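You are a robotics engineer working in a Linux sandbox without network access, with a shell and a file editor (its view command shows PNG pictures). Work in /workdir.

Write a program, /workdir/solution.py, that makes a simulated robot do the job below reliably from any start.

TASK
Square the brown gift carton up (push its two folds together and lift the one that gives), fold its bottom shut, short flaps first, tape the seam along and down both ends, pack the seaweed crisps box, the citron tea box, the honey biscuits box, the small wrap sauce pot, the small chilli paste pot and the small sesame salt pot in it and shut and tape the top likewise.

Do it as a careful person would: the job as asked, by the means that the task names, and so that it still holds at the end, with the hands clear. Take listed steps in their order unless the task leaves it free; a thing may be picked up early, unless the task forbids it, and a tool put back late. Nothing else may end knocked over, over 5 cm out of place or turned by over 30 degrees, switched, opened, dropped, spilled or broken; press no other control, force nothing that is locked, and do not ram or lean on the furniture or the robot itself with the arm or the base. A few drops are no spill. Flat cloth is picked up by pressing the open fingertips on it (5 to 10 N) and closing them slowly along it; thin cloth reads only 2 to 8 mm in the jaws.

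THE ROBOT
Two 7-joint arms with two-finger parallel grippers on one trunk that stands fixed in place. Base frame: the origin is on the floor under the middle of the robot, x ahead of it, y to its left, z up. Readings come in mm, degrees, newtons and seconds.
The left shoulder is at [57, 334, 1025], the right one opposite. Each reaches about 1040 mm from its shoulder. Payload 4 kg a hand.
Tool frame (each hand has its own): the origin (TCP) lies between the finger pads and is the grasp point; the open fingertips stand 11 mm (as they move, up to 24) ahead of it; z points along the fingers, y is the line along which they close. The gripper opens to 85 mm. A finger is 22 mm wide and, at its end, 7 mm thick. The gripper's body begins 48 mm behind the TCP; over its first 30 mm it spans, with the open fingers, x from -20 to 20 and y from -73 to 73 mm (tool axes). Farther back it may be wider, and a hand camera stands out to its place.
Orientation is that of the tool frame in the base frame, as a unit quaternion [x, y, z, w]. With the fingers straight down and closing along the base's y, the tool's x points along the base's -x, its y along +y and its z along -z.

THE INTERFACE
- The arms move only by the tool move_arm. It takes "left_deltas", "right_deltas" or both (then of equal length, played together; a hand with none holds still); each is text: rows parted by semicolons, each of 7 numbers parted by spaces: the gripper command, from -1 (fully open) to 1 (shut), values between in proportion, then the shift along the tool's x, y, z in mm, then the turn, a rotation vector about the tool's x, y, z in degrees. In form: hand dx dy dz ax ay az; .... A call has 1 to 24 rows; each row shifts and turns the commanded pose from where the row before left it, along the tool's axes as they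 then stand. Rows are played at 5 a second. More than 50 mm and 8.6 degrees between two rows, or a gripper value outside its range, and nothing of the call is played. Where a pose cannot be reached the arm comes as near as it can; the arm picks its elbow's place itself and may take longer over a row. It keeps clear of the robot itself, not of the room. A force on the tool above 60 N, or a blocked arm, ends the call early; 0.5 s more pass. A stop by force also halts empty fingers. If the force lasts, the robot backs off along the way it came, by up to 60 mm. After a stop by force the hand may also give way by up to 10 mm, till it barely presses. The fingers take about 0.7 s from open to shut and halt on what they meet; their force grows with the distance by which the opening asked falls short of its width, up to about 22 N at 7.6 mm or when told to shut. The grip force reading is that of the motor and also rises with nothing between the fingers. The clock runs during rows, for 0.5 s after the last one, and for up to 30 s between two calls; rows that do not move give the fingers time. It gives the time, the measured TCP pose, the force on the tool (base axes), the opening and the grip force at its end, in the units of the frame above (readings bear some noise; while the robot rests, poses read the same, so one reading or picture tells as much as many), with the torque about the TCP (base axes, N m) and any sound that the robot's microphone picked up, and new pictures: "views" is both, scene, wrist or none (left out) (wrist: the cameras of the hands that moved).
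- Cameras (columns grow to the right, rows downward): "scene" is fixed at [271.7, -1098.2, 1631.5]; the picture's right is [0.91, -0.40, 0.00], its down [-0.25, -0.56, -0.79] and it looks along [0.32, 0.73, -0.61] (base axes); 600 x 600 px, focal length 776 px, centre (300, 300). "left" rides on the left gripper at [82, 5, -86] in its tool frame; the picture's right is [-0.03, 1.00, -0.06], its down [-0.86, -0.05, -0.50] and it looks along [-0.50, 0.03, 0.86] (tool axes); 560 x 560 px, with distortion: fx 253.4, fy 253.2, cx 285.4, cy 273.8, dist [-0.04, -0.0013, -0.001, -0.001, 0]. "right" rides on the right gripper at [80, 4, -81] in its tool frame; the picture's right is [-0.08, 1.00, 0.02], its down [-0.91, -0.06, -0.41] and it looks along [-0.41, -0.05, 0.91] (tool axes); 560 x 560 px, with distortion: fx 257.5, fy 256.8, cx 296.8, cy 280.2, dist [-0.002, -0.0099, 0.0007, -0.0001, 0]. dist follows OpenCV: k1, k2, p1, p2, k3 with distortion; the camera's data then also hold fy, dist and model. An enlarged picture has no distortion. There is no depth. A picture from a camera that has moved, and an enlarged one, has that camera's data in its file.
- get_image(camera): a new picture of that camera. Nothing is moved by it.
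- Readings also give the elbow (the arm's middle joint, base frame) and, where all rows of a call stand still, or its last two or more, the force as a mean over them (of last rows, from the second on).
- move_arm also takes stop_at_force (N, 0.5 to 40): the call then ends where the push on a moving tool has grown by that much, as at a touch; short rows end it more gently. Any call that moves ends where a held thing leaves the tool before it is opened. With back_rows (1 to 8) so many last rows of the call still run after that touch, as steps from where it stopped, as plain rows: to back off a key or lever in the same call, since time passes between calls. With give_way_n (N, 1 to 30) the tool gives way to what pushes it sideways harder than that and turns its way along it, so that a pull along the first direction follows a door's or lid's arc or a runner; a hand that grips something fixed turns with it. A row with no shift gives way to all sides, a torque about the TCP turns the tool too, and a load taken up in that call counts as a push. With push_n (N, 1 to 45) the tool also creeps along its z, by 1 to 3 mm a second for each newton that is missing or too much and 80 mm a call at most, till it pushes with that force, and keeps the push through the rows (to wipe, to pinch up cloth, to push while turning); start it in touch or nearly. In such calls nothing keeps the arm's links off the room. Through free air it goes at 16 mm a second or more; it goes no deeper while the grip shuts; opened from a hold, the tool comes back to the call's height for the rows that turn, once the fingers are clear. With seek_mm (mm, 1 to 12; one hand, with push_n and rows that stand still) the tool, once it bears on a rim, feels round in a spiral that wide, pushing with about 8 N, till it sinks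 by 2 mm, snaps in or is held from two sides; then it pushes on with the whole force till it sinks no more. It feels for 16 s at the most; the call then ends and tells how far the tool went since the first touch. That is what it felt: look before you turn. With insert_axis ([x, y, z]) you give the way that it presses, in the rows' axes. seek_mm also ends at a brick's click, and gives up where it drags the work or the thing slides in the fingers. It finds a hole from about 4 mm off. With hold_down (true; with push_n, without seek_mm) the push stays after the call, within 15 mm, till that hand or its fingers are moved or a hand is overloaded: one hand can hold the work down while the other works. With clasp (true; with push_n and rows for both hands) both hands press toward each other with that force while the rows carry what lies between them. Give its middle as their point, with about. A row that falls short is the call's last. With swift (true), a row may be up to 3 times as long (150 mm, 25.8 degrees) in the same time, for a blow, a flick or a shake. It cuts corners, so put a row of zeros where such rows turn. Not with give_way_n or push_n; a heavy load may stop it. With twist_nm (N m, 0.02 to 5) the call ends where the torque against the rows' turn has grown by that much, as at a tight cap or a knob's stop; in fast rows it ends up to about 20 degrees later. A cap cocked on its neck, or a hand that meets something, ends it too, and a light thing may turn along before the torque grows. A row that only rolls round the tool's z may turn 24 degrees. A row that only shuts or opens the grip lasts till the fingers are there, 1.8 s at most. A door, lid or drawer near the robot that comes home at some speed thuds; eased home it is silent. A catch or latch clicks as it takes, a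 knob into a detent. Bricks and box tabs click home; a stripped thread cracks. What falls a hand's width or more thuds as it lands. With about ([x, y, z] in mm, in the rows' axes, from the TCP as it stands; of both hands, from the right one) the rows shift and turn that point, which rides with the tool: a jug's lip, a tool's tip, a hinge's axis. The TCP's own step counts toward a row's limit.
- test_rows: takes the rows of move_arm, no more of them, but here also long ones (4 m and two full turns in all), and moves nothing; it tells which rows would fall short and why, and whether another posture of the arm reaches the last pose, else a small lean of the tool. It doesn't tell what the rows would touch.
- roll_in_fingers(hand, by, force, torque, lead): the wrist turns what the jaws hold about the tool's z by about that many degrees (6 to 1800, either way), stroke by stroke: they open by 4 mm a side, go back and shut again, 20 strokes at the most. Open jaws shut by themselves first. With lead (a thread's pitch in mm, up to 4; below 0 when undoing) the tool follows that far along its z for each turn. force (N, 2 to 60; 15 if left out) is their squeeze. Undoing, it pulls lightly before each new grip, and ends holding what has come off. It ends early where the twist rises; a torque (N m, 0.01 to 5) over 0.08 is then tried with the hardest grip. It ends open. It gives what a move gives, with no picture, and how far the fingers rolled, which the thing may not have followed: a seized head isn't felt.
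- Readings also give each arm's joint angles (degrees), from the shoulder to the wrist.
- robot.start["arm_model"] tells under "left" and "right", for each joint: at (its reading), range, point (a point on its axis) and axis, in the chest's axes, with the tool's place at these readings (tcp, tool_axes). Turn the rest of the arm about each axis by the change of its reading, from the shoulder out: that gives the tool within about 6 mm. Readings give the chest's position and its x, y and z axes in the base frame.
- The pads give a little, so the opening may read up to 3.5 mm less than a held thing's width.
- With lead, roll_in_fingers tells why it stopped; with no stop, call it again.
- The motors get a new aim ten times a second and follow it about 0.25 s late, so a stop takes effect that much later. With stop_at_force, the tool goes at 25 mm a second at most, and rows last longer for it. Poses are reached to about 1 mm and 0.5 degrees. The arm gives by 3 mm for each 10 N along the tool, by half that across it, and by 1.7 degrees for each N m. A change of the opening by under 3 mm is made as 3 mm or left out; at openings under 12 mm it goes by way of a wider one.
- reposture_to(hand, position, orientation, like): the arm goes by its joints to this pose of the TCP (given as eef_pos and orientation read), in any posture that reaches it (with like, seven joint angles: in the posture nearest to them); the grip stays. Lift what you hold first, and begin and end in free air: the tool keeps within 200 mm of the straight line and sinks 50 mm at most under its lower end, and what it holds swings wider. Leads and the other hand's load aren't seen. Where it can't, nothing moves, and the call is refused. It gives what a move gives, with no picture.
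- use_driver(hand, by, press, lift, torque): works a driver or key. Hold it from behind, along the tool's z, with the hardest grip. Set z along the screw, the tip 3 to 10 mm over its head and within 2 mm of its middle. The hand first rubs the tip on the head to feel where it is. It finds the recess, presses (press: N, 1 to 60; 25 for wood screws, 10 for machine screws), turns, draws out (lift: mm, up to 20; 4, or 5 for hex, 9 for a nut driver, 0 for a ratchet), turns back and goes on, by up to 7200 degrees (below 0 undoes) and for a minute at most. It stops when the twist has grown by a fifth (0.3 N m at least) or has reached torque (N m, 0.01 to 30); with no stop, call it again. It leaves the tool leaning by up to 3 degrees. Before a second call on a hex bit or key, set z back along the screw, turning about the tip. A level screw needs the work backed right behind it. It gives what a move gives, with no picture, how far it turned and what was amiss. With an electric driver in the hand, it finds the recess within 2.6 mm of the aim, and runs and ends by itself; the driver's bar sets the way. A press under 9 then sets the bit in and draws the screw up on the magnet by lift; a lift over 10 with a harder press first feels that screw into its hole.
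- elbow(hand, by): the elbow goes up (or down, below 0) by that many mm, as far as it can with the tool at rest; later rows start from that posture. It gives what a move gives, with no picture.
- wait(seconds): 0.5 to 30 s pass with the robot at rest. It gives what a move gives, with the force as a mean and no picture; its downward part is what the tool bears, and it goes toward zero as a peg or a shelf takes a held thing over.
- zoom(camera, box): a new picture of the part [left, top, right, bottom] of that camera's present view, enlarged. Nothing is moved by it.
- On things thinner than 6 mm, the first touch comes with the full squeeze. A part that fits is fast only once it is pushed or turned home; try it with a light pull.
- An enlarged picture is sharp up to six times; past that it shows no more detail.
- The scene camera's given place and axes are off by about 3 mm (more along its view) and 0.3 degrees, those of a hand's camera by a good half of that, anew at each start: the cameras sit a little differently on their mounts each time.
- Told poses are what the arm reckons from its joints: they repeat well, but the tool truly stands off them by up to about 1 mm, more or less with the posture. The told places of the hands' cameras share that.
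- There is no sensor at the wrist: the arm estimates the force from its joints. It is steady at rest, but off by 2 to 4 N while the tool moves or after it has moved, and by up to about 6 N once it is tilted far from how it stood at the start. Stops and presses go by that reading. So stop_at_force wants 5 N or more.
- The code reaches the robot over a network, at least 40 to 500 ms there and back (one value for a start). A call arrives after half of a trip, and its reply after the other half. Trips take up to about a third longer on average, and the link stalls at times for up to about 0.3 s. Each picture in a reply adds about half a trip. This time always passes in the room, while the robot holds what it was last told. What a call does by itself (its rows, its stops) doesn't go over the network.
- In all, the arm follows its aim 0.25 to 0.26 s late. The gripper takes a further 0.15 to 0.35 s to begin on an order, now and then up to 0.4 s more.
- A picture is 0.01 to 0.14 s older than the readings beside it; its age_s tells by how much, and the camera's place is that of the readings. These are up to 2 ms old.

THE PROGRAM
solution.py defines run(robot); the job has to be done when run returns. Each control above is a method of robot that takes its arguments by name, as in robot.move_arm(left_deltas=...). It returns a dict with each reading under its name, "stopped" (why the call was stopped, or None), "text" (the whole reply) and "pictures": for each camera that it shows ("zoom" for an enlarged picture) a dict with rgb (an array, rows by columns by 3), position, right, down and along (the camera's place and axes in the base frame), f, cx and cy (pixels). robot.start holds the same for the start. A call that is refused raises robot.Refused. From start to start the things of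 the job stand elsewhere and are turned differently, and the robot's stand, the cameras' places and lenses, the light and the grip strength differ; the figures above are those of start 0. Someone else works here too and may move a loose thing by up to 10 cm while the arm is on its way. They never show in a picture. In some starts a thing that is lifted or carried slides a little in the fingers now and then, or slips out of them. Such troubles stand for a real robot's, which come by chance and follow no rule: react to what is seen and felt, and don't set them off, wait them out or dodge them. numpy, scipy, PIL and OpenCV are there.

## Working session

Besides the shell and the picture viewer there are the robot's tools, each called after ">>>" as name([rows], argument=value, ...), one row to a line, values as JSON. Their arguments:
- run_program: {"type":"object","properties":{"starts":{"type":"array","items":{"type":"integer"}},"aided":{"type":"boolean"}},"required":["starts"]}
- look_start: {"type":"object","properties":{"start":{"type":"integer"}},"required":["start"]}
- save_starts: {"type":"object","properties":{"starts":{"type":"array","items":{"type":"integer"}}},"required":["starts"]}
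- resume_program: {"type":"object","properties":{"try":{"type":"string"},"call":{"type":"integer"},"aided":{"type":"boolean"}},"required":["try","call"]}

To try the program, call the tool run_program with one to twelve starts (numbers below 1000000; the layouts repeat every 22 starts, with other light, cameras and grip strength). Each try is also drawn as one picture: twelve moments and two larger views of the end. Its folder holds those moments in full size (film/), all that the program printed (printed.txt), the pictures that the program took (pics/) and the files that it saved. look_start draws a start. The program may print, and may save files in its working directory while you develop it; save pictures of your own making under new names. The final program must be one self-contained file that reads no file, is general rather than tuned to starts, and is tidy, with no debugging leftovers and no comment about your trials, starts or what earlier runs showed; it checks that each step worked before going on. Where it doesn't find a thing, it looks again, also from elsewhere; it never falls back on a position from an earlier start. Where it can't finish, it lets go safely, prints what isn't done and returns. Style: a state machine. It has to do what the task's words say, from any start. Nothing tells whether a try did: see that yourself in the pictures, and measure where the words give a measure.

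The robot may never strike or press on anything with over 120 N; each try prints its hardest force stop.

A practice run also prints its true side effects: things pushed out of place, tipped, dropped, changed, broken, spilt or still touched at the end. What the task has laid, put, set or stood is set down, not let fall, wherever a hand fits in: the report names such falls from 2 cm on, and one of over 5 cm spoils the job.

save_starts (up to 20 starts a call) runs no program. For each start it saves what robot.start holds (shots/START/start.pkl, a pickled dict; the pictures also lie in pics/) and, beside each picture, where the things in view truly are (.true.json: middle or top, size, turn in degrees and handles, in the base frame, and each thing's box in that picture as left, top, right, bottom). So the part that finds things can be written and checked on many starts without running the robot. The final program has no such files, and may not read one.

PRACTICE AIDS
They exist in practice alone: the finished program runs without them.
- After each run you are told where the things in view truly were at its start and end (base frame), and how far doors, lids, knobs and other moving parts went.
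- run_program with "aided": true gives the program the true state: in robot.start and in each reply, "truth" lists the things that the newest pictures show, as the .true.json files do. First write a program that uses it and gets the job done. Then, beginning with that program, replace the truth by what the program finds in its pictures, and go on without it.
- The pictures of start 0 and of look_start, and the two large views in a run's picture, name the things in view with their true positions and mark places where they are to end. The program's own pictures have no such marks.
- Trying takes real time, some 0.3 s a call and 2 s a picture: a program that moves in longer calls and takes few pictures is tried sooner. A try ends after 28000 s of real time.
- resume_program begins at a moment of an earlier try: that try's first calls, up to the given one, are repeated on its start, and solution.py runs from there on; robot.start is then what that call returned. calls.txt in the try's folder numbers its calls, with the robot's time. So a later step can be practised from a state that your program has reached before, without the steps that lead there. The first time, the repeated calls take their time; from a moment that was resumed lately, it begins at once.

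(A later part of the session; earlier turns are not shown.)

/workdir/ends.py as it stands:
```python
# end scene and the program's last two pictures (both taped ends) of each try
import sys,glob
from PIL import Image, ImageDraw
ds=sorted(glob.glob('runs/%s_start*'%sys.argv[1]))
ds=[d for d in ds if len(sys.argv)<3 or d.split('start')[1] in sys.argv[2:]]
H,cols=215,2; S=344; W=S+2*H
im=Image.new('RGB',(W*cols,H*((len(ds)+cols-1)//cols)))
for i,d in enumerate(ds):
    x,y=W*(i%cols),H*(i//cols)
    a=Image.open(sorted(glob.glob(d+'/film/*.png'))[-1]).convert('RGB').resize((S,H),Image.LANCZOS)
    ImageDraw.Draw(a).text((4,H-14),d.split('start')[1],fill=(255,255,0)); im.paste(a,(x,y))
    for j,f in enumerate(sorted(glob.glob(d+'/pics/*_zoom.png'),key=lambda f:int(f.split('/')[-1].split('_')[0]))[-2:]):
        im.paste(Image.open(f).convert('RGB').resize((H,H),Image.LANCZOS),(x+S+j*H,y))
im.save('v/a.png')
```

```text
truly, parts that move: brown gift carton front bottom flap turns from 90 (shut) to 0 (open) degrees: 0 at the start, -0.5 to 90.3 on the way, 90 at the end; brown gift carton left bottom flap turns from 90 (shut) to 0 (open) degrees: 0 at the start, 0 to 91.3 on the way, 89.7 at the end; brown gift carton back bottom flap turns from 90 (shut) to 0 (open) degrees: 0 at the start, 0 to 90.3 on the way, 90 at the end; brown gift carton right bottom flap turns from 90 (shut) to 0 (open) degrees: -0 at the start, -0 to 90.7 on the way, 89.7 at the end; brown gift carton left wall turns from 90 (shut) to 0 (open) degrees: 2 at the start, 2 to 90.8 on the way, 88 at the end; brown gift carton back wall turns from 90 (shut) to 0 (open) degrees: 178 at the start, 45 to 178 on the way, 92 at the end; brown gift carton left top flap turns from 90 (shut) to 0 (open) degrees: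 0 at the start, 0 to 91.3 on the way, 90 at the end; brown gift carton back top flap turns from 90 (shut) to 0 (open) degrees: 0 at the start, -0.3 to 90.3 on the way, 90.3 at the end
The carton is packed, shut and taped.

start 210: the program ran to its end; ended at 1177 s after 523 calls; force stops 0; side effects: none; picture: runs/117_start210/film.png
truly, at the start (base frame, mm): brown gift carton middle [654.0, -175.0, 739.0], turned -71.0 degrees; seaweed crisps box middle [630.0, 192.0, 759.0], turned 29.0 degrees; brown gift carton inside top [617.0, -188.0, 820.0], turned -71.0 degrees; citron tea box middle [643.0, 108.0, 759.0], turned -21.0 degrees; honey biscuits box middle [646.0, 34.0, 759.0], turned -4.0 degrees; small wrap sauce pot middle [554.0, 78.0, 759.0], turned -7.0 degrees; small chilli paste pot middle [536.0, 157.0, 759.0], turned 1.0 degrees; small sesame salt pot middle [564.0, 9.0, 759.0], turned 171.0 degrees; brown gift carton front bottom flap middle [573.0, -204.0, 739.0], turned to 0.0 degrees (shut 90.0, open 0.0); brown gift carton left bottom flap middle [568.0, -179.0, 745.0], turned to 0.0 degrees (shut 90.0, open 0.0); brown gift carton back bottom flap middle [625.0, -355.0, 748.0], turned to 0.0 degrees (shut 90.0, open 0.0); brown gift carton right bottom flap middle [637.0, -377.0, 741.0], turned to -0.0 degrees (shut 90.0, open 0.0); brown gift carton left wall middle [646.0, -152.0, 745.0], turned to 2.0 degrees (shut 90.0, open 0.0); brown gift carton back wall middle [707.0, -326.0, 748.0], turned to 178.0 degrees (shut 90.0, open 0.0); brown gift carton right wall middle [715.0, -350.0, 741.0], turned to 2.0 degrees (shut 90.0, open 0.0); brown gift carton left top flap middle [724.0, -125.0, 745.0], turned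 to 0.0 degrees (shut 90.0, open 0.0)
truly, at the end (base frame, mm): brown gift carton middle [739.0, -249.0, 784.0], turned -92.0 degrees; seaweed crisps box middle [656.0, -310.0, 798.0], turned -2.0 degrees; brown gift carton inside top [657.0, -247.0, 745.0], turned -92.0 degrees; citron tea box middle [659.0, -191.0, 798.0], turned -2.0 degrees; honey biscuits box middle [657.0, -249.0, 794.0], turned 177.0 degrees; small wrap sauce pot middle [659.0, -189.0, 762.0], turned 110.0 degrees; small chilli paste pot middle [656.0, -311.0, 762.0], turned -101.0 degrees; small sesame salt pot middle [657.0, -249.0, 758.0], turned 172.0 degrees; brown gift carton right top flap middle [653.0, -315.0, 826.0], turned to 90.0 degrees (shut 90.0, open 0.0); brown gift carton right wall middle [653.0, -356.0, 784.0], turned to 88.0 degrees (shut 90.0, open 0.0); brown gift carton back top flap middle [616.0, -251.0, 830.0], turned to 90.3 degrees (shut 90.0, open 0.0); brown gift carton back wall middle [575.0, -250.0, 784.0], turned to 92.0 degrees (shut 90.0, open 0.0)
truly, parts that move: brown gift carton front bottom flap turns from 90 (shut) to 0 (open) degrees: 0 at the start, -0.2 to 90.3 on the way, 90 at the end; brown gift carton left bottom flap turns from 90 (shut) to 0 (open) degrees: 0 at the start, 0 to 92.1 on the way, 89.7 at the end; brown gift carton back bottom flap turns from 90 (shut) to 0 (open) degrees: 0 at the start, 0 to 90.3 on the way, 90 at the end; brown gift carton right bottom flap turns from 90 (shut) to 0 (open) degrees: -0 at the start, -0 to 91.5 on the way, 89.7 at the end; brown gift carton left wall turns from 90 (shut) to 0 (open) degrees: 2 at the start, 2 to 91.3 on the way, 88 at the end; brown gift carton back wall turns from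 90 (shut) to 0 (open) degrees: 178 at the start, 45 to 178 on the way, 92 at the end; brown gift carton right wall turns from 90 (shut) to 0 (open) degrees: 2 at the start, 2 to 135 on the way, 88 at the end; brown gift carton left top flap turns from 90 (shut) to 0 (open) degrees: 0 at the start, 0 to 92.8 on the way, 90 at the end
The carton is packed, shut and taped.

start 211: the program ran to its end; ended at 1199 s after 542 calls; force stops 0; side effects: none; picture: runs/117_start211/film.png
truly, at the start (base frame, mm): brown gift carton middle [646.0, -16.0, 739.0], turned -79.0 degrees; seaweed crisps box middle [583.0, 181.0, 759.0], turned 112.0 degrees; brown gift carton inside top [607.0, -24.0, 820.0], turned -79.0 degrees; citron tea box middle [748.0, 171.0, 759.0], turned -89.0 degrees; honey biscuits box middle [648.0, 179.0, 759.0], turned 108.0 degrees; small wrap sauce pot middle [592.0, 265.0, 759.0], turned 16.0 degrees; small chilli paste pot middle [762.0, 264.0, 759.0], turned 179.0 degrees; small sesame salt pot middle [686.0, 263.0, 759.0], turned -40.0 degrees; brown gift carton back bottom flap middle [592.0, -189.0, 748.0], turned to 0.0 degrees (shut 90.0, open 0.0); brown gift carton right bottom flap middle [600.0, -213.0, 741.0], turned to -0.0 degrees (shut 90.0, open 0.0); brown gift carton front bottom flap middle [561.0, -33.0, 739.0], turned to 0.0 degrees (shut 90.0, open 0.0); brown gift carton left bottom flap middle [560.0, -7.0, 745.0], turned to 0.0 degrees (shut 90.0, open 0.0); brown gift carton back wall middle [676.0, -173.0, 748.0], turned to 178.0 degrees (shut 90.0, open 0.0); brown gift carton right wall middle [681.0, -198.0, 741.0], turned to 2.0 degrees (shut 90.0, open 0.0); goods tray middle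 [671.0, 217.0, 743.0], turned 84.0 degrees; brown gift carton left wall middle [641.0, 9.0, 745.0], turned to 2.0 degrees (shut 90.0, open 0.0)
truly, at the end (base frame, mm): brown gift carton middle [737.0, -64.0, 784.0], turned -81.0 degrees; seaweed crisps box middle [665.0, -141.0, 798.0], turned 9.0 degrees; brown gift carton inside top [656.0, -76.0, 745.0], turned -81.0 degrees; citron tea box middle [655.0, -80.0, 794.0], turned -171.0 degrees; honey biscuits box middle [645.0, -19.0, 798.0], turned -171.0 degrees; small wrap sauce pot middle [646.0, -21.0, 762.0], turned 83.0 degrees; small chilli paste pot middle [665.0, -137.0, 762.0], turned 90.0 degrees; small sesame salt pot middle [655.0, -79.0, 758.0], turned 54.0 degrees
truly, parts that move: brown gift carton back bottom flap turns from 90 (shut) to 0 (open) degrees: 0 at the start, 0 to 90.3 on the way, 90 at the end; brown gift carton right bottom flap turns from 90 (shut) to 0 (open) degrees: -0 at the start, -0 to 91.8 on the way, 89.7 at the end; brown gift carton front bottom flap turns from 90 (shut) to 0 (open) degrees: 0 at the start, -0.4 to 90.3 on the way, 90 at the end; brown gift carton left bottom flap turns from 90 (shut) to 0 (open) degrees: 0 at the start, 0 to 92 on the way, 89.7 at the end; brown gift carton back wall turns from 90 (shut) to 0 (open) degrees: 178 at the start, 45 to 178 on the way, 92 at the end; brown gift carton right wall turns from 90 (shut) to 0 (open) degrees: 2 at the start, 2 to 135 on the way, 88 at the end; brown gift carton left wall turns from 90 (shut) to 0 (open) degrees: 2 at the start, 2 to 90.6 on the way, 88 at the end; brown gift carton left top flap turns from 90 (shut) to 0 (open) degrees: 0 at the start, 0 to 93 on the way, 90 at the end
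Trouble in take_gun: the tape gun is not where it was
The carton is packed, shut and taped.

start 212: the program ran to its end; ended at 1297 s after 556 calls; force stops 0; side effects: none; picture: runs/117_start212/film.png
truly, at the start (base frame, mm): brown gift carton middle [681.0, -175.0, 733.0], turned -86.0 degrees; seaweed crisps box middle [611.0, 87.0, 753.0], turned -14.0 degrees; brown gift carton inside top [642.0, -177.0, 814.0], turned -86.0 degrees; citron tea box middle [665.0, 224.0, 753.0], turned -102.0 degrees; honey biscuits box middle [648.0, 145.0, 753.0], turned -5.0 degrees; small wrap sauce pot middle [729.0, 109.0, 753.0], turned 18.0 degrees; small chilli paste pot middle [746.0, 195.0, 753.0], turned 172.0 degrees; small sesame salt pot middle [692.0, 34.0, 753.0], turned -120.0 degrees; brown gift carton front bottom flap middle [595.0, -180.0, 733.0], turned to 0.0 degrees (shut 90.0, open 0.0); brown gift carton left bottom flap middle [597.0, -155.0, 739.0], turned to 0.0 degrees (shut 90.0, open 0.0); brown gift carton back bottom flap middle [605.0, -340.0, 742.0], turned to 0.0 degrees (shut 90.0, open 0.0); brown gift carton right bottom flap middle [611.0, -365.0, 735.0], turned to -0.0 degrees (shut 90.0, open 0.0); brown gift carton left wall middle [680.0, -150.0, 739.0], turned to 2.0 degrees (shut 90.0, open 0.0); goods tray middle [677.0, 141.0, 737.0], turned -22.0 degrees; brown gift carton back wall middle [692.0, -334.0, 742.0], turned to 178.0 degrees (shut 90.0, open 0.0); brown gift carton left top flap middle [762.0, -144.0, 739.0], turned to 0.0 degrees (shut 90.0, open 0.0)
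truly, at the end (base frame, mm): brown gift carton middle [734.0, -238.0, 778.0], turned -92.0 degrees; seaweed crisps box middle [650.0, -235.0, 790.0], turned 178.0 degrees; brown gift carton inside top [652.0, -234.0, 739.0], turned -92.0 degrees; citron tea box middle [648.0, -295.0, 792.0], turned -2.0 degrees; honey biscuits box middle [652.0, -176.0, 792.0], turned -3.0 degrees; small wrap sauce pot middle [652.0, -174.0, 756.0], turned 98.0 degrees; small chilli paste pot middle [648.0, -297.0, 756.0], turned -29.0 degrees; small sesame salt pot middle [650.0, -235.0, 754.0], turned 124.0 degrees; brown gift carton right top flap middle [648.0, -303.0, 820.0], turned to 90.0 degrees (shut 90.0, open 0.0); brown gift carton right wall middle [647.0, -344.0, 778.0], turned to 88.0 degrees (shut 90.0, open 0.0); brown gift carton back top flap middle [611.0, -238.0, 824.0], turned to 90.3 degrees (shut 90.0, open 0.0); brown gift carton back wall middle [570.0, -236.0, 778.0], turned to 92.0 degrees (shut 90.0, open 0.0)
truly, parts that move: brown gift carton front bottom flap turns from 90 (shut) to 0 (open) degrees: 0 at the start, 0 to 90.3 on the way, 90 at the end; brown gift carton left bottom flap turns from 90 (shut) to 0 (open) degrees: 0 at the start, 0 to 91.7 on the way, 89.7 at the end; brown gift carton back bottom flap turns from 90 (shut) to 0 (open) degrees: 0 at the start, 0 to 90.3 on the way, 90 at the end; brown gift carton right bottom flap turns from 90 (shut) to 0 (open) degrees: -0 at the start, -0 to 91.5 on the way, 89.7 at the end; brown gift carton left wall turns from 90 (shut) to 0 (open) degrees: 2 at the start, 2 to 91.2 on the way, 88 at the end; brown gift carton back wall turns from 90 (shut) to 0 (open) degrees: 178 at the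 start, 45 to 178 on the way, 92 at the end; brown gift carton left top flap turns from 90 (shut) to 0 (open) degrees: 0 at the start, 0 to 91.9 on the way, 90 at the end; brown gift carton back top flap turns from 90 (shut) to 0 (open) degrees: 0 at the start, 0 to 90.3 on the way, 90.3 at the end
The carton is packed, shut and taped.
```

```bash
cd /workdir && python3 ends.py 117 && ls runs/117_start185 runs/117_start202 && tail -45 runs/117_start185/calls.txt | cut -c1-220
```

```text
runs/117_start185:
calls.txt
film
film.png
pics
printed.txt
solution.py

runs/117_start202:
calls.txt
film
film.png
pics
printed.txt
solution.py
465 1138.8 s move_arm
466 1139.7 s move_arm
467 1141.9 s move_arm
468 1144.5 s move_arm
469 1146.3 s move_arm
470 1151.3 s reposture_to
471 1155.5 s reposture_to
472 1160.7 s move_arm
473 1162.0 s move_arm
474 1163.1 s move_arm
475 1165.3 s move_arm
476 1167.8 s move_arm
477 1175.4 s reposture_to
478 1177.4 s reposture_to
479 1177.6 s zoom
480 1182.3 s move_arm
481 1185.2 s move_arm
482 1186.6 s move_arm
483 1193.5 s reposture_to
484 1193.8 s zoom
485 1196.7 s move_arm
486 1203.8 s reposture_to
487 1204.1 s zoom
488 1206.0 s move_arm
489 1213.0 s reposture_to
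490 1213.2 s zoom
491 1215.9 s move_arm
492 1223.0 s reposture_to
493 1223.2 s zoom
494 1225.2 s move_arm
495 1232.1 s reposture_to
496 1232.4 s zoom
497 1235.0 s move_arm
498 1242.3 s reposture_to
499 1242.5 s zoom
500 1244.4 s move_arm
501 1251.4 s reposture_to
502 1251.6 s zoom
503 1254.3 s move_arm
504 1261.5 s reposture_to
505 1261.7 s zoom
506 1263.6 s move_arm
507 1270.6 s reposture_to
508 1270.8 s zoom
509 1274.0 s move_arm
```

View /workdir/v/a.png

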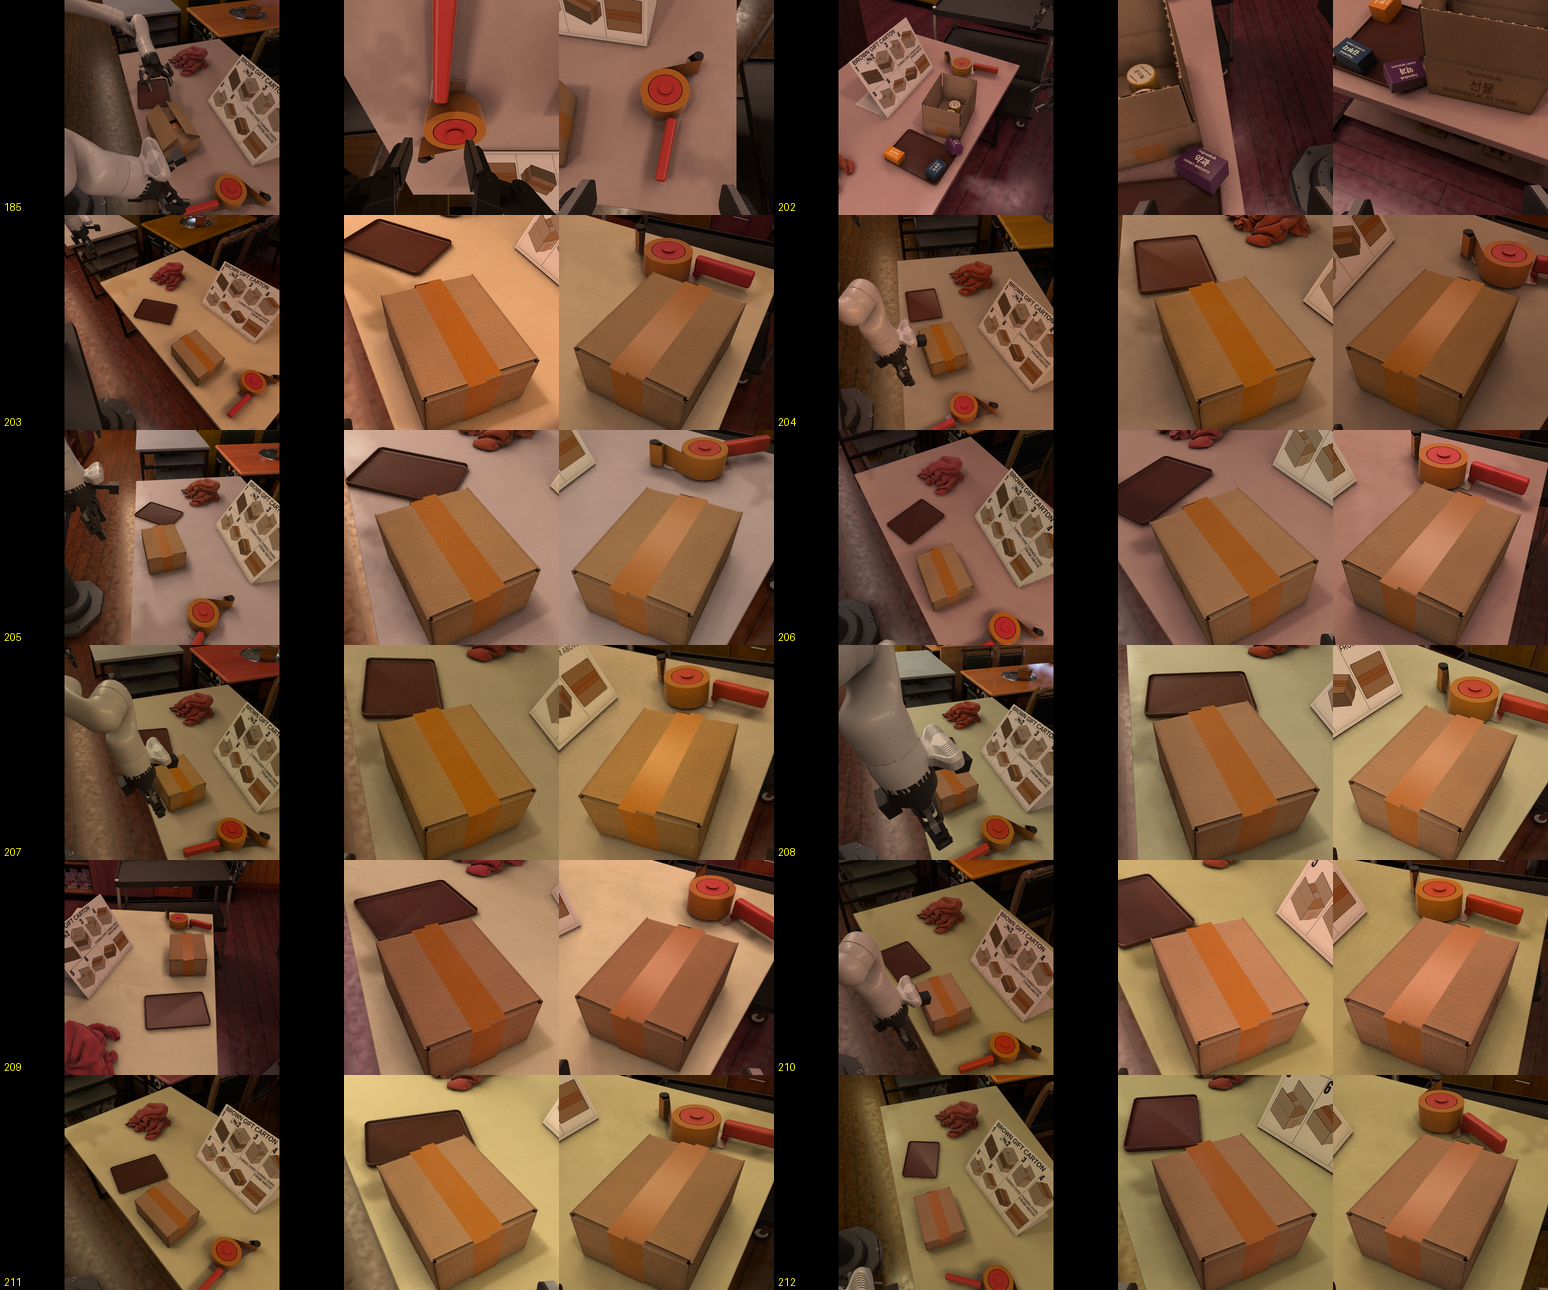

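View /workdir/runs/117_start185/film.png

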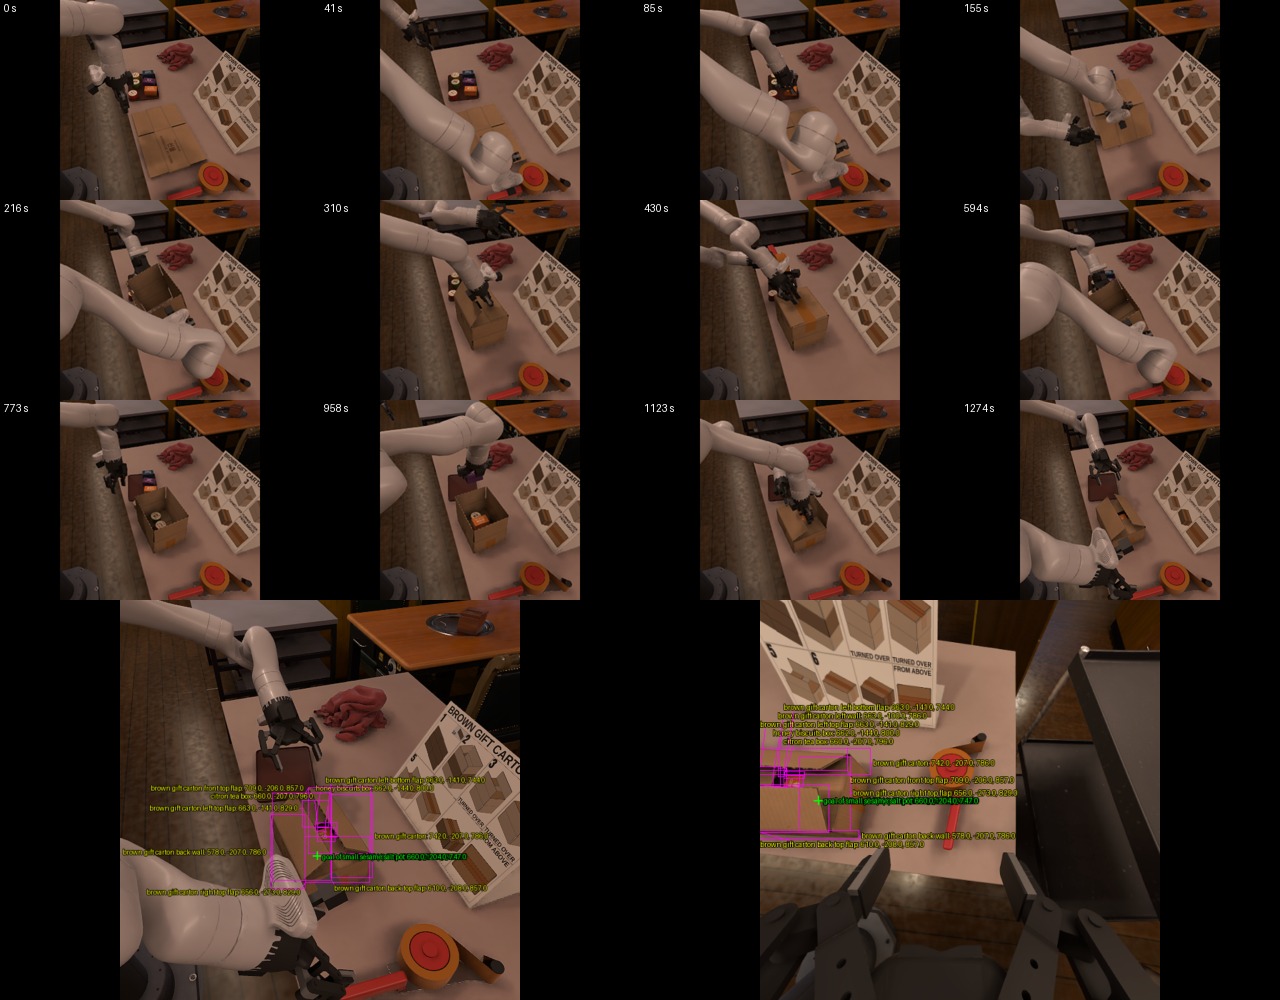

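```bash
cd /workdir && grep -n "def take_gun" -A75 src/*.py | cut -d- -f2- | cut -c1-190; grep -n "not where it was" -B22 -A8 src/e_bench.py | cut -c1-190
```

```text
src/f_job.py:447:    def take_gun(self):
448-        rig = self.rig
449-
450-        def taping(tilt):
451-            return [self.gun_pose(*stage, Gun.grip(tilt)) for stage in TAPE_WAY]
452-
453-        def merit(tilt):
454-            solids = self.solids(self.gun, self.table)
455-            working = sum(rig.best('right', taping, ((tilt + droop,),), solids, 22)[1] for droop in (0, 9))
456-            return self.best_cant(Gun.grip(tilt))[0] + working + GUN_TILT_MERITS[tilt]
457-
458-        tilt = max(GUN_TILT_MERITS, key=merit)
459-        self.grasp_gun(Gun.grip(tilt), taping(tilt))
460-        self.lift_gun()
461-        return 'tape'
462-
463-    def lift_gun(self):
464-        """Held level, the gun slowly turns in a weak grip; so it rears and heels over as it rises, as far as there is room."""
465-        rig, level = self.rig, self.gun.axes
466-        position, axes = start = rig.aim['right']
467-        least_ease = min(rig.arm['right'].ease(rig.posture('right')[None], 0)[0] - 4, 0)
468-        for rear, heel in GUN_LIFTS:
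469-            pose = position + 75 * UP, level @ turn(Y, -rear) @ turn(X, -heel) @ level.T @ axes
470-            ways, ease = rig.arm['right'].follow([start, pose], rig.posture('right'))
471-            room = rig.room('right', ways[0], self.solids(self.table))
472-            if ease[0] > least_ease and (room >= np.minimum(room[:, :1] - 2, 15)).all():
473-                break
474-        rig.go('right', pose, step=15, twist=6)
475-
476-    def tape(self):
477-        """Up the right wall, along the seam and down the left wall; the left hand steadies the carton."""
478-        rig, carton = self.rig, self.carton
479-        right, wall, top = carton.axes[:, 0], 108.5 + Gun.ROLLER_RADIUS, Gun.ROLLER_RADIUS
480-        self.reach('right', [self.gun_pose(*stage, self.grip) for stage in TAPE_WAY], alone=False, others=NO_BALLS)
481-        grip = Gun.seen_grip(rig.view('right', masked=False), rig.pose('right'), self.grip)
482-        roller = grip[1].T @ (Gun.ROLLER - grip[0])
483-
484-        def lead(*stages, **options):
485-            rig.go('right', *[self.gun_pose(*stage, grip) for stage in stages], **options)
486-            return rig.lag('right', roller)
487-
488-        def press(push, free):
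489-            rig.bear('right', push, 7.5 - np.clip(free @ push, -2.5, 2.5), roller, loose=True)
490-
491-        lead((wall + 25, -46, -52))
492-        press(-right, lead((wall + 5, -46, -52), step=5))
493-        rig.shift('right', 44 * UP, step=4)
494-        position, axes = rig.pose('right')
495-        carton.foot = carton.foot + ((position + axes @ roller - carton.top(wall - 2)) @ right) * right
496-        lead((wall + 6, -2, -52), (wall + 6, top + 14, -30), step=8, twist=5)
497-        for _ in range(4):
498-            free = lead((97, top + 16, 5), (97, top + 9, 5), step=8, twist=5)
499-            held_back = lead((97, top - 7, 5), step=3) - free
500-            if held_back @ right < max(2.5, 0.8 * held_back @ UP):
501-                break
502-            rig.shift('right', 15 * UP, step=5)
503-            carton.foot = carton.foot - 7 * right
504-        else:
505-            raise Trouble('the roller slides off the end of the carton')
506-        rig.shift('right', -10 * right, step=4)
507-        press(-UP, free)
508-        rig.shift('right', -110 * right, step=4)
509-        self.guesses = [deepcopy(carton)]
510-        self.guesses[0].sealed = True
511-        rig.shift('left', 60 * UP - 20 * right, step=10)
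512-        self.park('left')
513-        press(-UP, free)
514-        rig.shift('right', -75 * right, step=4)
515-        lead((-98, top + 8, 5), (-wall - 6, top + 8, 45), (-wall - 8, -7, 80), step=8, twist=5)
516-
517-        def steady(along, across, tilt, swing, roll):
518-            pose = touching(carton.top(along, across), leaning(self.homeward('left', carton.foot, swing), tilt, roll), -UP, 30)
519-            return [shifted(pose, 70 * UP), shifted(pose, 3 * UP)]
520-
521-        ranges = (-15, -45, -70, 20), (0, -20, -35, -50), (35, 45, 27), (0, -20, 20, -40), (0, 180)
522-        for _ in range(6):
108-            found = deepcopy(guesses)
109-            for thing in found:
110-                thing.seek(views, reach, min(thing.SWING * (attempt + 1), 180), screens=self.screens(thing))
111-                thing.refine(views)
112-            thing = max(found, key=lambda thing: thing.score + 0.03 * (thing is found[0]))
113-            if thing.score > thing.SURE:
114-                return thing
115-        raise Trouble('the %s is not to be found' % first.NAME)
116-
117-    def confirm(self, thing, *hands, rise=False, correct=True):
118-        """A last look from close by, to see that the thing has not been moved and to correct its place.
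119-
120-        A poor view raises a doubt only once; it is overruled if the thing is then found in the same place.
121-        """
122-        views = [self.rig.view(hand, thing.middle(), thing.RADIUS) for hand in hands]
123-        seen = deepcopy(thing)
124-        seen.seek(views, thing.RADIUS / 2, min(thing.SWING, 12), rise, self.screens(thing))
125-        shift, spin = seen.foot - thing.foot, (seen.yaw - thing.yaw) * bool(thing.SWING)
126-        plain = correct and seen.score > 0.27
127-        if seen.score < 0.6 * thing.SURE or norm(shift) > (12 if plain else 20) or abs(spin) > 8:
128-            if plain or norm(thing.foot - self.doubted) > 5:
129-                self.doubted = thing.foot
130:                raise Trouble('the %s is not where it was' % thing.NAME)
131-        trust = np.clip(25 * norm(shift) / thing.RADIUS, 0.4, 1) * plain
132-        thing.foot, thing.yaw, self.doubted = thing.foot + trust * shift, thing.yaw + trust * spin, np.zeros(3)
133-
134-    def find_carton(self):
135-        """Look for the carton as it should stand; till it is taped, a knock may also have skewed it."""
136-        carton = self.carton
137-        if isinstance(carton, Carton):
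138-            carton.let_go()
```

```bash
cd /workdir && ls runs/117_start185/pics | tail -24; ls src; grep -n "met something" -B45 -A12 src/b_robot.py | cut -c1-190; cat zs.py
```

```text
509_zoom.json
509_zoom.png
510_zoom.json
510_zoom.png
535_zoom.json
535_zoom.png
541_zoom.json
541_zoom.png
544_zoom.json
544_zoom.png
547_zoom.json
547_zoom.png
550_zoom.json
550_zoom.png
553_zoom.json
553_zoom.png
556_zoom.json
556_zoom.png
560_zoom.json
560_zoom.png
563_zoom.json
563_zoom.png
566_zoom.json
566_zoom.png
a_base.py
b_robot.py
c_sight.py
d_things.py
e_bench.py
f_job.py
175-            arguments = {hand + '_deltas': self.rows(hand, path[:24]) for hand, path in paths.items()}
176-            reply = self.call('move_arm', **arguments, **({'stop_at_force': stop_at_force} if stop_at_force else {}))
177-            why, played = reply['stopped'] or ('out of reach' in reply['text'] and 'a pose was out of reach'), 24
178-            if why:
179-                touched, aims = 'as was asked' in why, dict(self.aim)
180-                self.aim.update({h: self.pose(h) for h in (paths if touched else HANDS)})
181-                if touched:
182-                    return True
183-                self.heed(why, [h for h in HANDS if h + ' hand' in why])
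184-                played, count = int(re.search(r'\d+|$', why).group() or 24), max(map(len, paths.values()))
185-                paths = {hand: paths.get(hand, [aims[hand]] * count) for hand in HANDS}
186-                played = min(played, count - 1)
187-            paths = {hand: path[played:] for hand, path in paths.items()}
188-        return False
189-
190-    def heed(self, why, hands):
191-        """Raise a stop as a Trouble, unless fingers that only rested on something have lost touch with it."""
192-        if 'held thing' not in why:
193-            raise Trouble(why)
194-        for hand in hands:
195-            if len(self.load[hand]):
196-                self.load[hand] = NO_BALLS
197-                raise Trouble('the %s hand has lost what it held' % hand)
198-
199-    def rows(self, hand, poses):
200-        """The text that leads the hand's aim through the poses."""
201-        changes = map(pose_change, [self.aim[hand]] + poses, poses)
202-        self.aim[hand] = poses[-1]
203-        return ';'.join(' '.join('%.4f' % value for value in (1 - self.opening[hand] / 42.5, *shift, *spin)) for shift, spin in changes)
204-
205-    def go(self, hand, *poses, **options):
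206-        return self.move({hand: poses}, **options)
207-
208-    def shift(self, hand, offset, **options):
209-        return self.go(hand, shifted(self.aim[hand], offset), **options)
210-
211-    def touch(self, hand, offset, force=7):
212-        """Feel along the offset; gives the pose at the touch."""
213-        if not self.shift(hand, offset, step=2.5, stop_at_force=force):
214-            raise Trouble('the %s hand felt nothing where it should have' % hand)
215-        return self.pose(hand)
216-
217-    def creep(self, hand, pose):
218-        """Go to the pose, but stop short at anything that is in the way."""
219-        if self.go(hand, pose, step=5, stop_at_force=9):
220:            raise Trouble('the %s hand met something on its way' % hand)
221-
222-    def bear(self, hand, push, depth, point=np.zeros(3), loose=False):
223-        """Push on till the tool is held back by that depth, at about a newton a millimetre, or a loose thing slides."""
224-        held = -np.inf
225-        for _ in range(7):
226-            before, held = held, -self.lag(hand, point) @ push
227-            if abs(depth - held) < 1 or loose and 0.6 * depth < held < before + 0.2 < depth:
228-                return
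229-            self.shift(hand, (depth - held) * push, step=3)
230-        if held < 0.6 * depth:
231-            raise Trouble('the %s hand finds nothing to press on' % hand)
232-
# the zoom pictures of a try between two calls
import sys,glob,os
out=[]
for d,a,b in zip(*[iter(sys.argv[2:])]*3):
    L=[l.split() for l in open('runs/%s/calls.txt'%d) if l[0].isdigit()]
    Z=[int(l[0]) for l in L if l[3]=='zoom']; F=sorted(glob.glob('runs/%s/pics/*_zoom.png'%d))
    out+=[f for z,f in zip(Z,F) if int(a)<=z<=int(b)]; print([z for z in Z if int(a)<=z<=int(b)],[(l[0],l[1],l[3][0]) for l in L if int(a)<=int(l[0])<=int(a)+3])
os.system('./py os.py %s %s'%(sys.argv[1],' '.join(out)))
```

```bash
cd /workdir && grep -n "def best_cant" -B22 -A62 src/f_job.py | cut -d- -f2- | cut -c1-190; python3 zs.py 5 117_start185 470 509; cat harness.py | head -90
```

```text
        def way(tilt, roll):
            pose = self.combing('near', -62, tilt, roll)[-1]
            return [shifted(pose, 120 * UP), pose]

        choice = self.plan('left', way, ((42, 50, 34, 58), (180, 0)), self.solids(carton), width=85)
        self.reach('left', way(*choice), 85)
        rig.go('left', way(*choice)[1], step=8)
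        for depth in (12,) if carton.sealed else (22, 15):
            rig.bear('left', -UP, depth)
        carton.angle.update(near=90, far=90)
        self.expect('left', way(*choice)[1], 'the long flaps do not lie flat')
        return 'take_gun'

    # ---- taping

    def gun_pose(self, along, height, lean, grip):
        """The hand's pose that puts the roller's middle over the seam; lean swings the handle to the left."""
        position, axes = grip
        gun = self.carton.axes @ np.column_stack([(sind(lean), 0, -cosd(lean)), (cosd(lean), 0, sind(lean)), -Y])
        return self.carton.top(along, 0, height) + gun @ (position - Gun.ROLLER), gun @ axes

421:    def best_cant(self, grip):
        """The merit and the cant of the best way down to the gun; canted far, the fingers hold its handle askew."""
        gun, solids = self.gun, self.solids(self.gun, self.table)

        def way(cant):
            return gun.way_down(grip, cant, short=True)[:1] + gun.way_down(grip, cant)[::-1]

        return max((self.rig.best('right', way, ((cant,),), solids, 50)[1] - 0.16 * cant ** 2, cant) for cant in CANTS)

    def grasp_gun(self, grip, then=None):
        rig, gun = self.rig, self.gun
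        merit, cant = self.best_cant(grip)
        if merit < WORST_MERIT:
            raise Trouble('the right hand has no room or reach for the tape gun')
        self.reach('right', gun.way_down(grip, cant, short=True), 50, alone=False, then=then)
        self.confirm(gun, 'right')
        rig.creep('right', gun.way_down(grip, cant, short=True)[1])
        rig.jaws(right=29)
        rig.go('right', *[shifted(rig.aim['right'], gun.axes @ (8, 0, z)) for z in (0, -7)], step=3)
        self.take('right', gun, 22)
        self.grip, self.cant = grip, cant

    def let_gun_go(self):
        self.release('right', 50)
        self.rig.go('right', *self.gun.way_down(self.grip, self.cant, short=True)[::-1], step=15)

    def take_gun(self):
        rig = self.rig

        def taping(tilt):
            return [self.gun_pose(*stage, Gun.grip(tilt)) for stage in TAPE_WAY]

        def merit(tilt):
            solids = self.solids(self.gun, self.table)
            working = sum(rig.best('right', taping, ((tilt + droop,),), solids, 22)[1] for droop in (0, 9))
            return self.best_cant(Gun.grip(tilt))[0] + working + GUN_TILT_MERITS[tilt]

        tilt = max(GUN_TILT_MERITS, key=merit)
        self.grasp_gun(Gun.grip(tilt), taping(tilt))
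        self.lift_gun()
        return 'tape'

    def lift_gun(self):
        """Held level, the gun slowly turns in a weak grip; so it rears and heels over as it rises, as far as there is room."""
        rig, level = self.rig, self.gun.axes
        position, axes = start = rig.aim['right']
        least_ease = min(rig.arm['right'].ease(rig.posture('right')[None], 0)[0] - 4, 0)
        for rear, heel in GUN_LIFTS:
            pose = position + 75 * UP, level @ turn(Y, -rear) @ turn(X, -heel) @ level.T @ axes
            ways, ease = rig.arm['right'].follow([start, pose], rig.posture('right'))
            room = rig.room('right', ways[0], self.solids(self.table))
            if ease[0] > least_ease and (room >= np.minimum(room[:, :1] - 2, 15)).all():
                break
        rig.go('right', pose, step=15, twist=6)

    def tape(self):
        """Up the right wall, along the seam and down the left wall; the left hand steadies the carton."""
        rig, carton = self.rig, self.carton
        right, wall, top = carton.axes[:, 0], 108.5 + Gun.ROLLER_RADIUS, Gun.ROLLER_RADIUS
        self.reach('right', [self.gun_pose(*stage, self.grip) for stage in TAPE_WAY], alone=False, others=NO_BALLS)
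        grip = Gun.seen_grip(rig.view('right', masked=False), rig.pose('right'), self.grip)
        roller = grip[1].T @ (Gun.ROLLER - grip[0])

[479, 484, 487, 490, 493, 496, 499, 502, 505, 508] [('470', '1151.3', 'r'), ('471', '1155.5', 'r'), ('472', '1160.7', 'm'), ('473', '1162.0', 'm')]
# dev harness: logging, overlays, checkpoints
from dev import *
import dev,traceback
T0=time.time(); N=[0]; TRUTH={}; FRESH=[]; SPENT=Counter()
def log(*a): print(re.sub(r'(?<=\[) +| +(?=\])|(?<=\S ) +','',' '.join(map(str,a))),file=open('log.txt','a'))
_call=Rig.call
def call(s,name,**k):
    t=time.time()
    try: r=_call(s,name,**k)
    except s.robot.Refused as e: log('   REFUSED',name,k.get('hand'),*([np.degrees(s.posture(k['hand'])).round(),np.round(k['like'])] if 'no way' in str(e) else [str(e)[:200]])); N[0]-=1; raise
    finally: N[0]+=1; SPENT[name]+=time.time()-t
    line=[f'{x.name}:{x.lineno}' for x in traceback.extract_stack() if 'f_job' in x.filename or 'solution' in x.filename][-1:]
    heard=[l for l in r['text'].split('\n') if l.startswith('heard')]
    hs=[h for h in HANDS if h+'_deltas' in k or k.get('hand')==h]
    print(N[0],name[:4],*line,*[f"{h[0]} p{s.pose(h)[0]} lag{s.lag(h) if name=='move_arm' else ''} F{s.force(h)} w{s.width(h):.1f}/{s.reading[h+'_gripper_force']} q{np.degrees(s.posture(h)).round().astype(int)}" for h in hs],*heard,r.get('stopped') or '',file=open('moves.txt','a'))
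    if name=='reposture_to' and not r['stopped']:
        d=np.abs(np.degrees(s.posture(k['hand']))-k['like']).max()
        if d>5: log('  ',N[0],'STRAY %.0f'%d,k['hand'],*line,np.round(k['like']),np.degrees(s.posture(k['hand'])).round())
    if heard: log('  ',N[0],*line,*heard)
    if r.get('truth') and name=='zoom':
        FRESH[:]=[t['name'].replace('brown gift ','') for t in r['truth']]; TRUTH.update(zip(FRESH,r['truth']))
    return r
Rig.call=call
_vi=View.__init__
def vi(s,p,b): _vi(s,p,b); s.raw=(p,b); s.n=N[0]
View.__init__=vi
def angles(): return ' '.join(''.join(w[0] for w in k.split()[1:3])+'=%g'%TRUTH[k]['now'] for k in sorted(FRESH,key=lambda k:k.split()[:0:-1]) if abs(TRUTH[k].get('now',0))>1.5 and 'back wall' not in k)
def error(t):
    if not FRESH: return ''
    if isinstance(t,Carton):
        for a,b in(('carton left wall','carton right wall'),('carton','carton back wall')):
            if a in FRESH and b in FRESH: return 'err %s '%(t.middle()-(np.array(TRUTH[a]['centre'])+TRUTH[b]['centre'])/2)+angles()
        return angles()
    if isinstance(t,FlatCarton) and 'carton' in FRESH: C=TRUTH['carton']; return 'err %s'%(t.foot-C['centre']-80*heading(C['yaw'])+2*UP)
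    C=[TRUTH[k] for k in FRESH if k.endswith(t.NAME) and 'goal' not in k]
    if C: C=min(C,key=lambda c:norm(t.foot-c['centre'])); return 'err %s %.0f'%(t.foot-[*C['centre'][:2],C['foot_top_z'][0]],(t.yaw-C['yaw']+90)%180-90)
    return ''
VIEWS=[]; _view=Rig.view
def view(s,*a,**k): VIEWS.append(_view(s,*a,**k)); return VIEWS[-1]
Rig.view=view
def keep(tag,things,before=None):
    if VIEWS:
        sheet([draw(v,things) for v in VIEWS],len(VIEWS),'o_%03d_%s.jpg'%(N[0],tag))
        pickle.dump(([v.raw for v in VIEWS],things,before,{k:TRUTH[k] for k in FRESH}),open('v_%03d_%s.pkl'%(N[0],tag),'wb'))
    VIEWS.clear()
def say(tag,t): log('  ',N[0],tag,t.NAME,t.foot,'%.1f'%t.yaw,'s=%.2f'%t.score,*['%s=%.0f'%(k[0],v) for k,v in t.angle.items() if abs(v)>1.5],error(t))
LAST=[None]; _seek=Thing.seek
def seek(s,*a,**k): LAST[0]=s; return _seek(s,*a,**k)
Thing.seek=seek
def wrap(name):
    f=getattr(Bench,name)
    def g(s,t,*a,**k):
        VIEWS.clear(); before=deepcopy(t); r=None
        try: r=f(s,t,*a,**k); return r
        finally: o=r if isinstance(r,Thing) else LAST[0]; say(name,o); keep(name,[o],before)
    setattr(Bench,name,g)
wrap('locate'); wrap('confirm')
_se=FallenGun.search
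def se(s,views,*a):
    before=deepcopy(s); r=_se(s,views,*a); T=TRUTH.get('red tape gun') if 'red tape gun' in FRESH else None
    log('  ',N[0],'search %.2f'%s.score,s.at(-94,-16.5,29),Rotation.from_matrix(s.axes).as_euler('ZYX',degrees=True),T and (T['handles'],T['yaw'],T.get('tilt')))
    VIEWS[:]=views; keep('search',[s],(before,a[:2])); return r
FallenGun.search=se
_ip=Job.is_packed
def ip(s,v):
    r=_ip(s,v); say('packed %s'%r,LAST[0]); VIEWS[:]=[v]; keep('packed',[LAST[0]]); return r
Job.is_packed=ip
_plan=Bench.plan
def plan(s,hand,way,*a,**k):
    c=_plan(s,hand,way,*a,**k)
    if '_gun' in way.__qualname__: log('   plan',c)
    return c
Bench.plan=plan
def restore(robot,folder,n):
    job,state=pickle.load(open(f'/workdir/runs/{folder}/ck_{n:03d}.pkl','rb')); job.rig.robot=robot; N[0]=n; return job,state
def checkpoint(job,state):
    robot,job.rig.robot=job.rig.robot,None; pickle.dump((job,state),open('ck_%03d.pkl'%N[0],'wb')); job.rig.robot=robot
    log(N[0],state.upper(),'t=%.0f real=%.0f'%(job.rig.reading['time'],time.time()-T0))
def steps_of(robot,resume=None,count=99,state=None,fix=None,troubles=3,until=None):
    job,st=restore(robot,*resume) if resume else (Job(robot),'survey'); state=state or st
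    if fix: fix(job)
    failed=state.startswith('!'); state=state.strip('!'); visits=Counter()
    while state and count and state!=until:
        checkpoint(job,'!'*failed+state); count-=1; was=state; visits[state,job.taped,job.packed]+=1
        if visits[state,job.taped,job.packed]>(20 if state=='inspect' else 10): break
        try: state,failed=job.recover(state) if failed else getattr(job,state)(),False
        except Exception as e:
            log('FAILED',N[0],repr(e)[:150],*[f'{x.name}:{x.lineno}' for x in traceback.extract_tb(e.__traceback__)][1:]); failed=True; troubles-=1
            if not troubles or 'gun is not to be' in str(e) or not isinstance(e,(Trouble,robot.Refused)): break
        finally:
```

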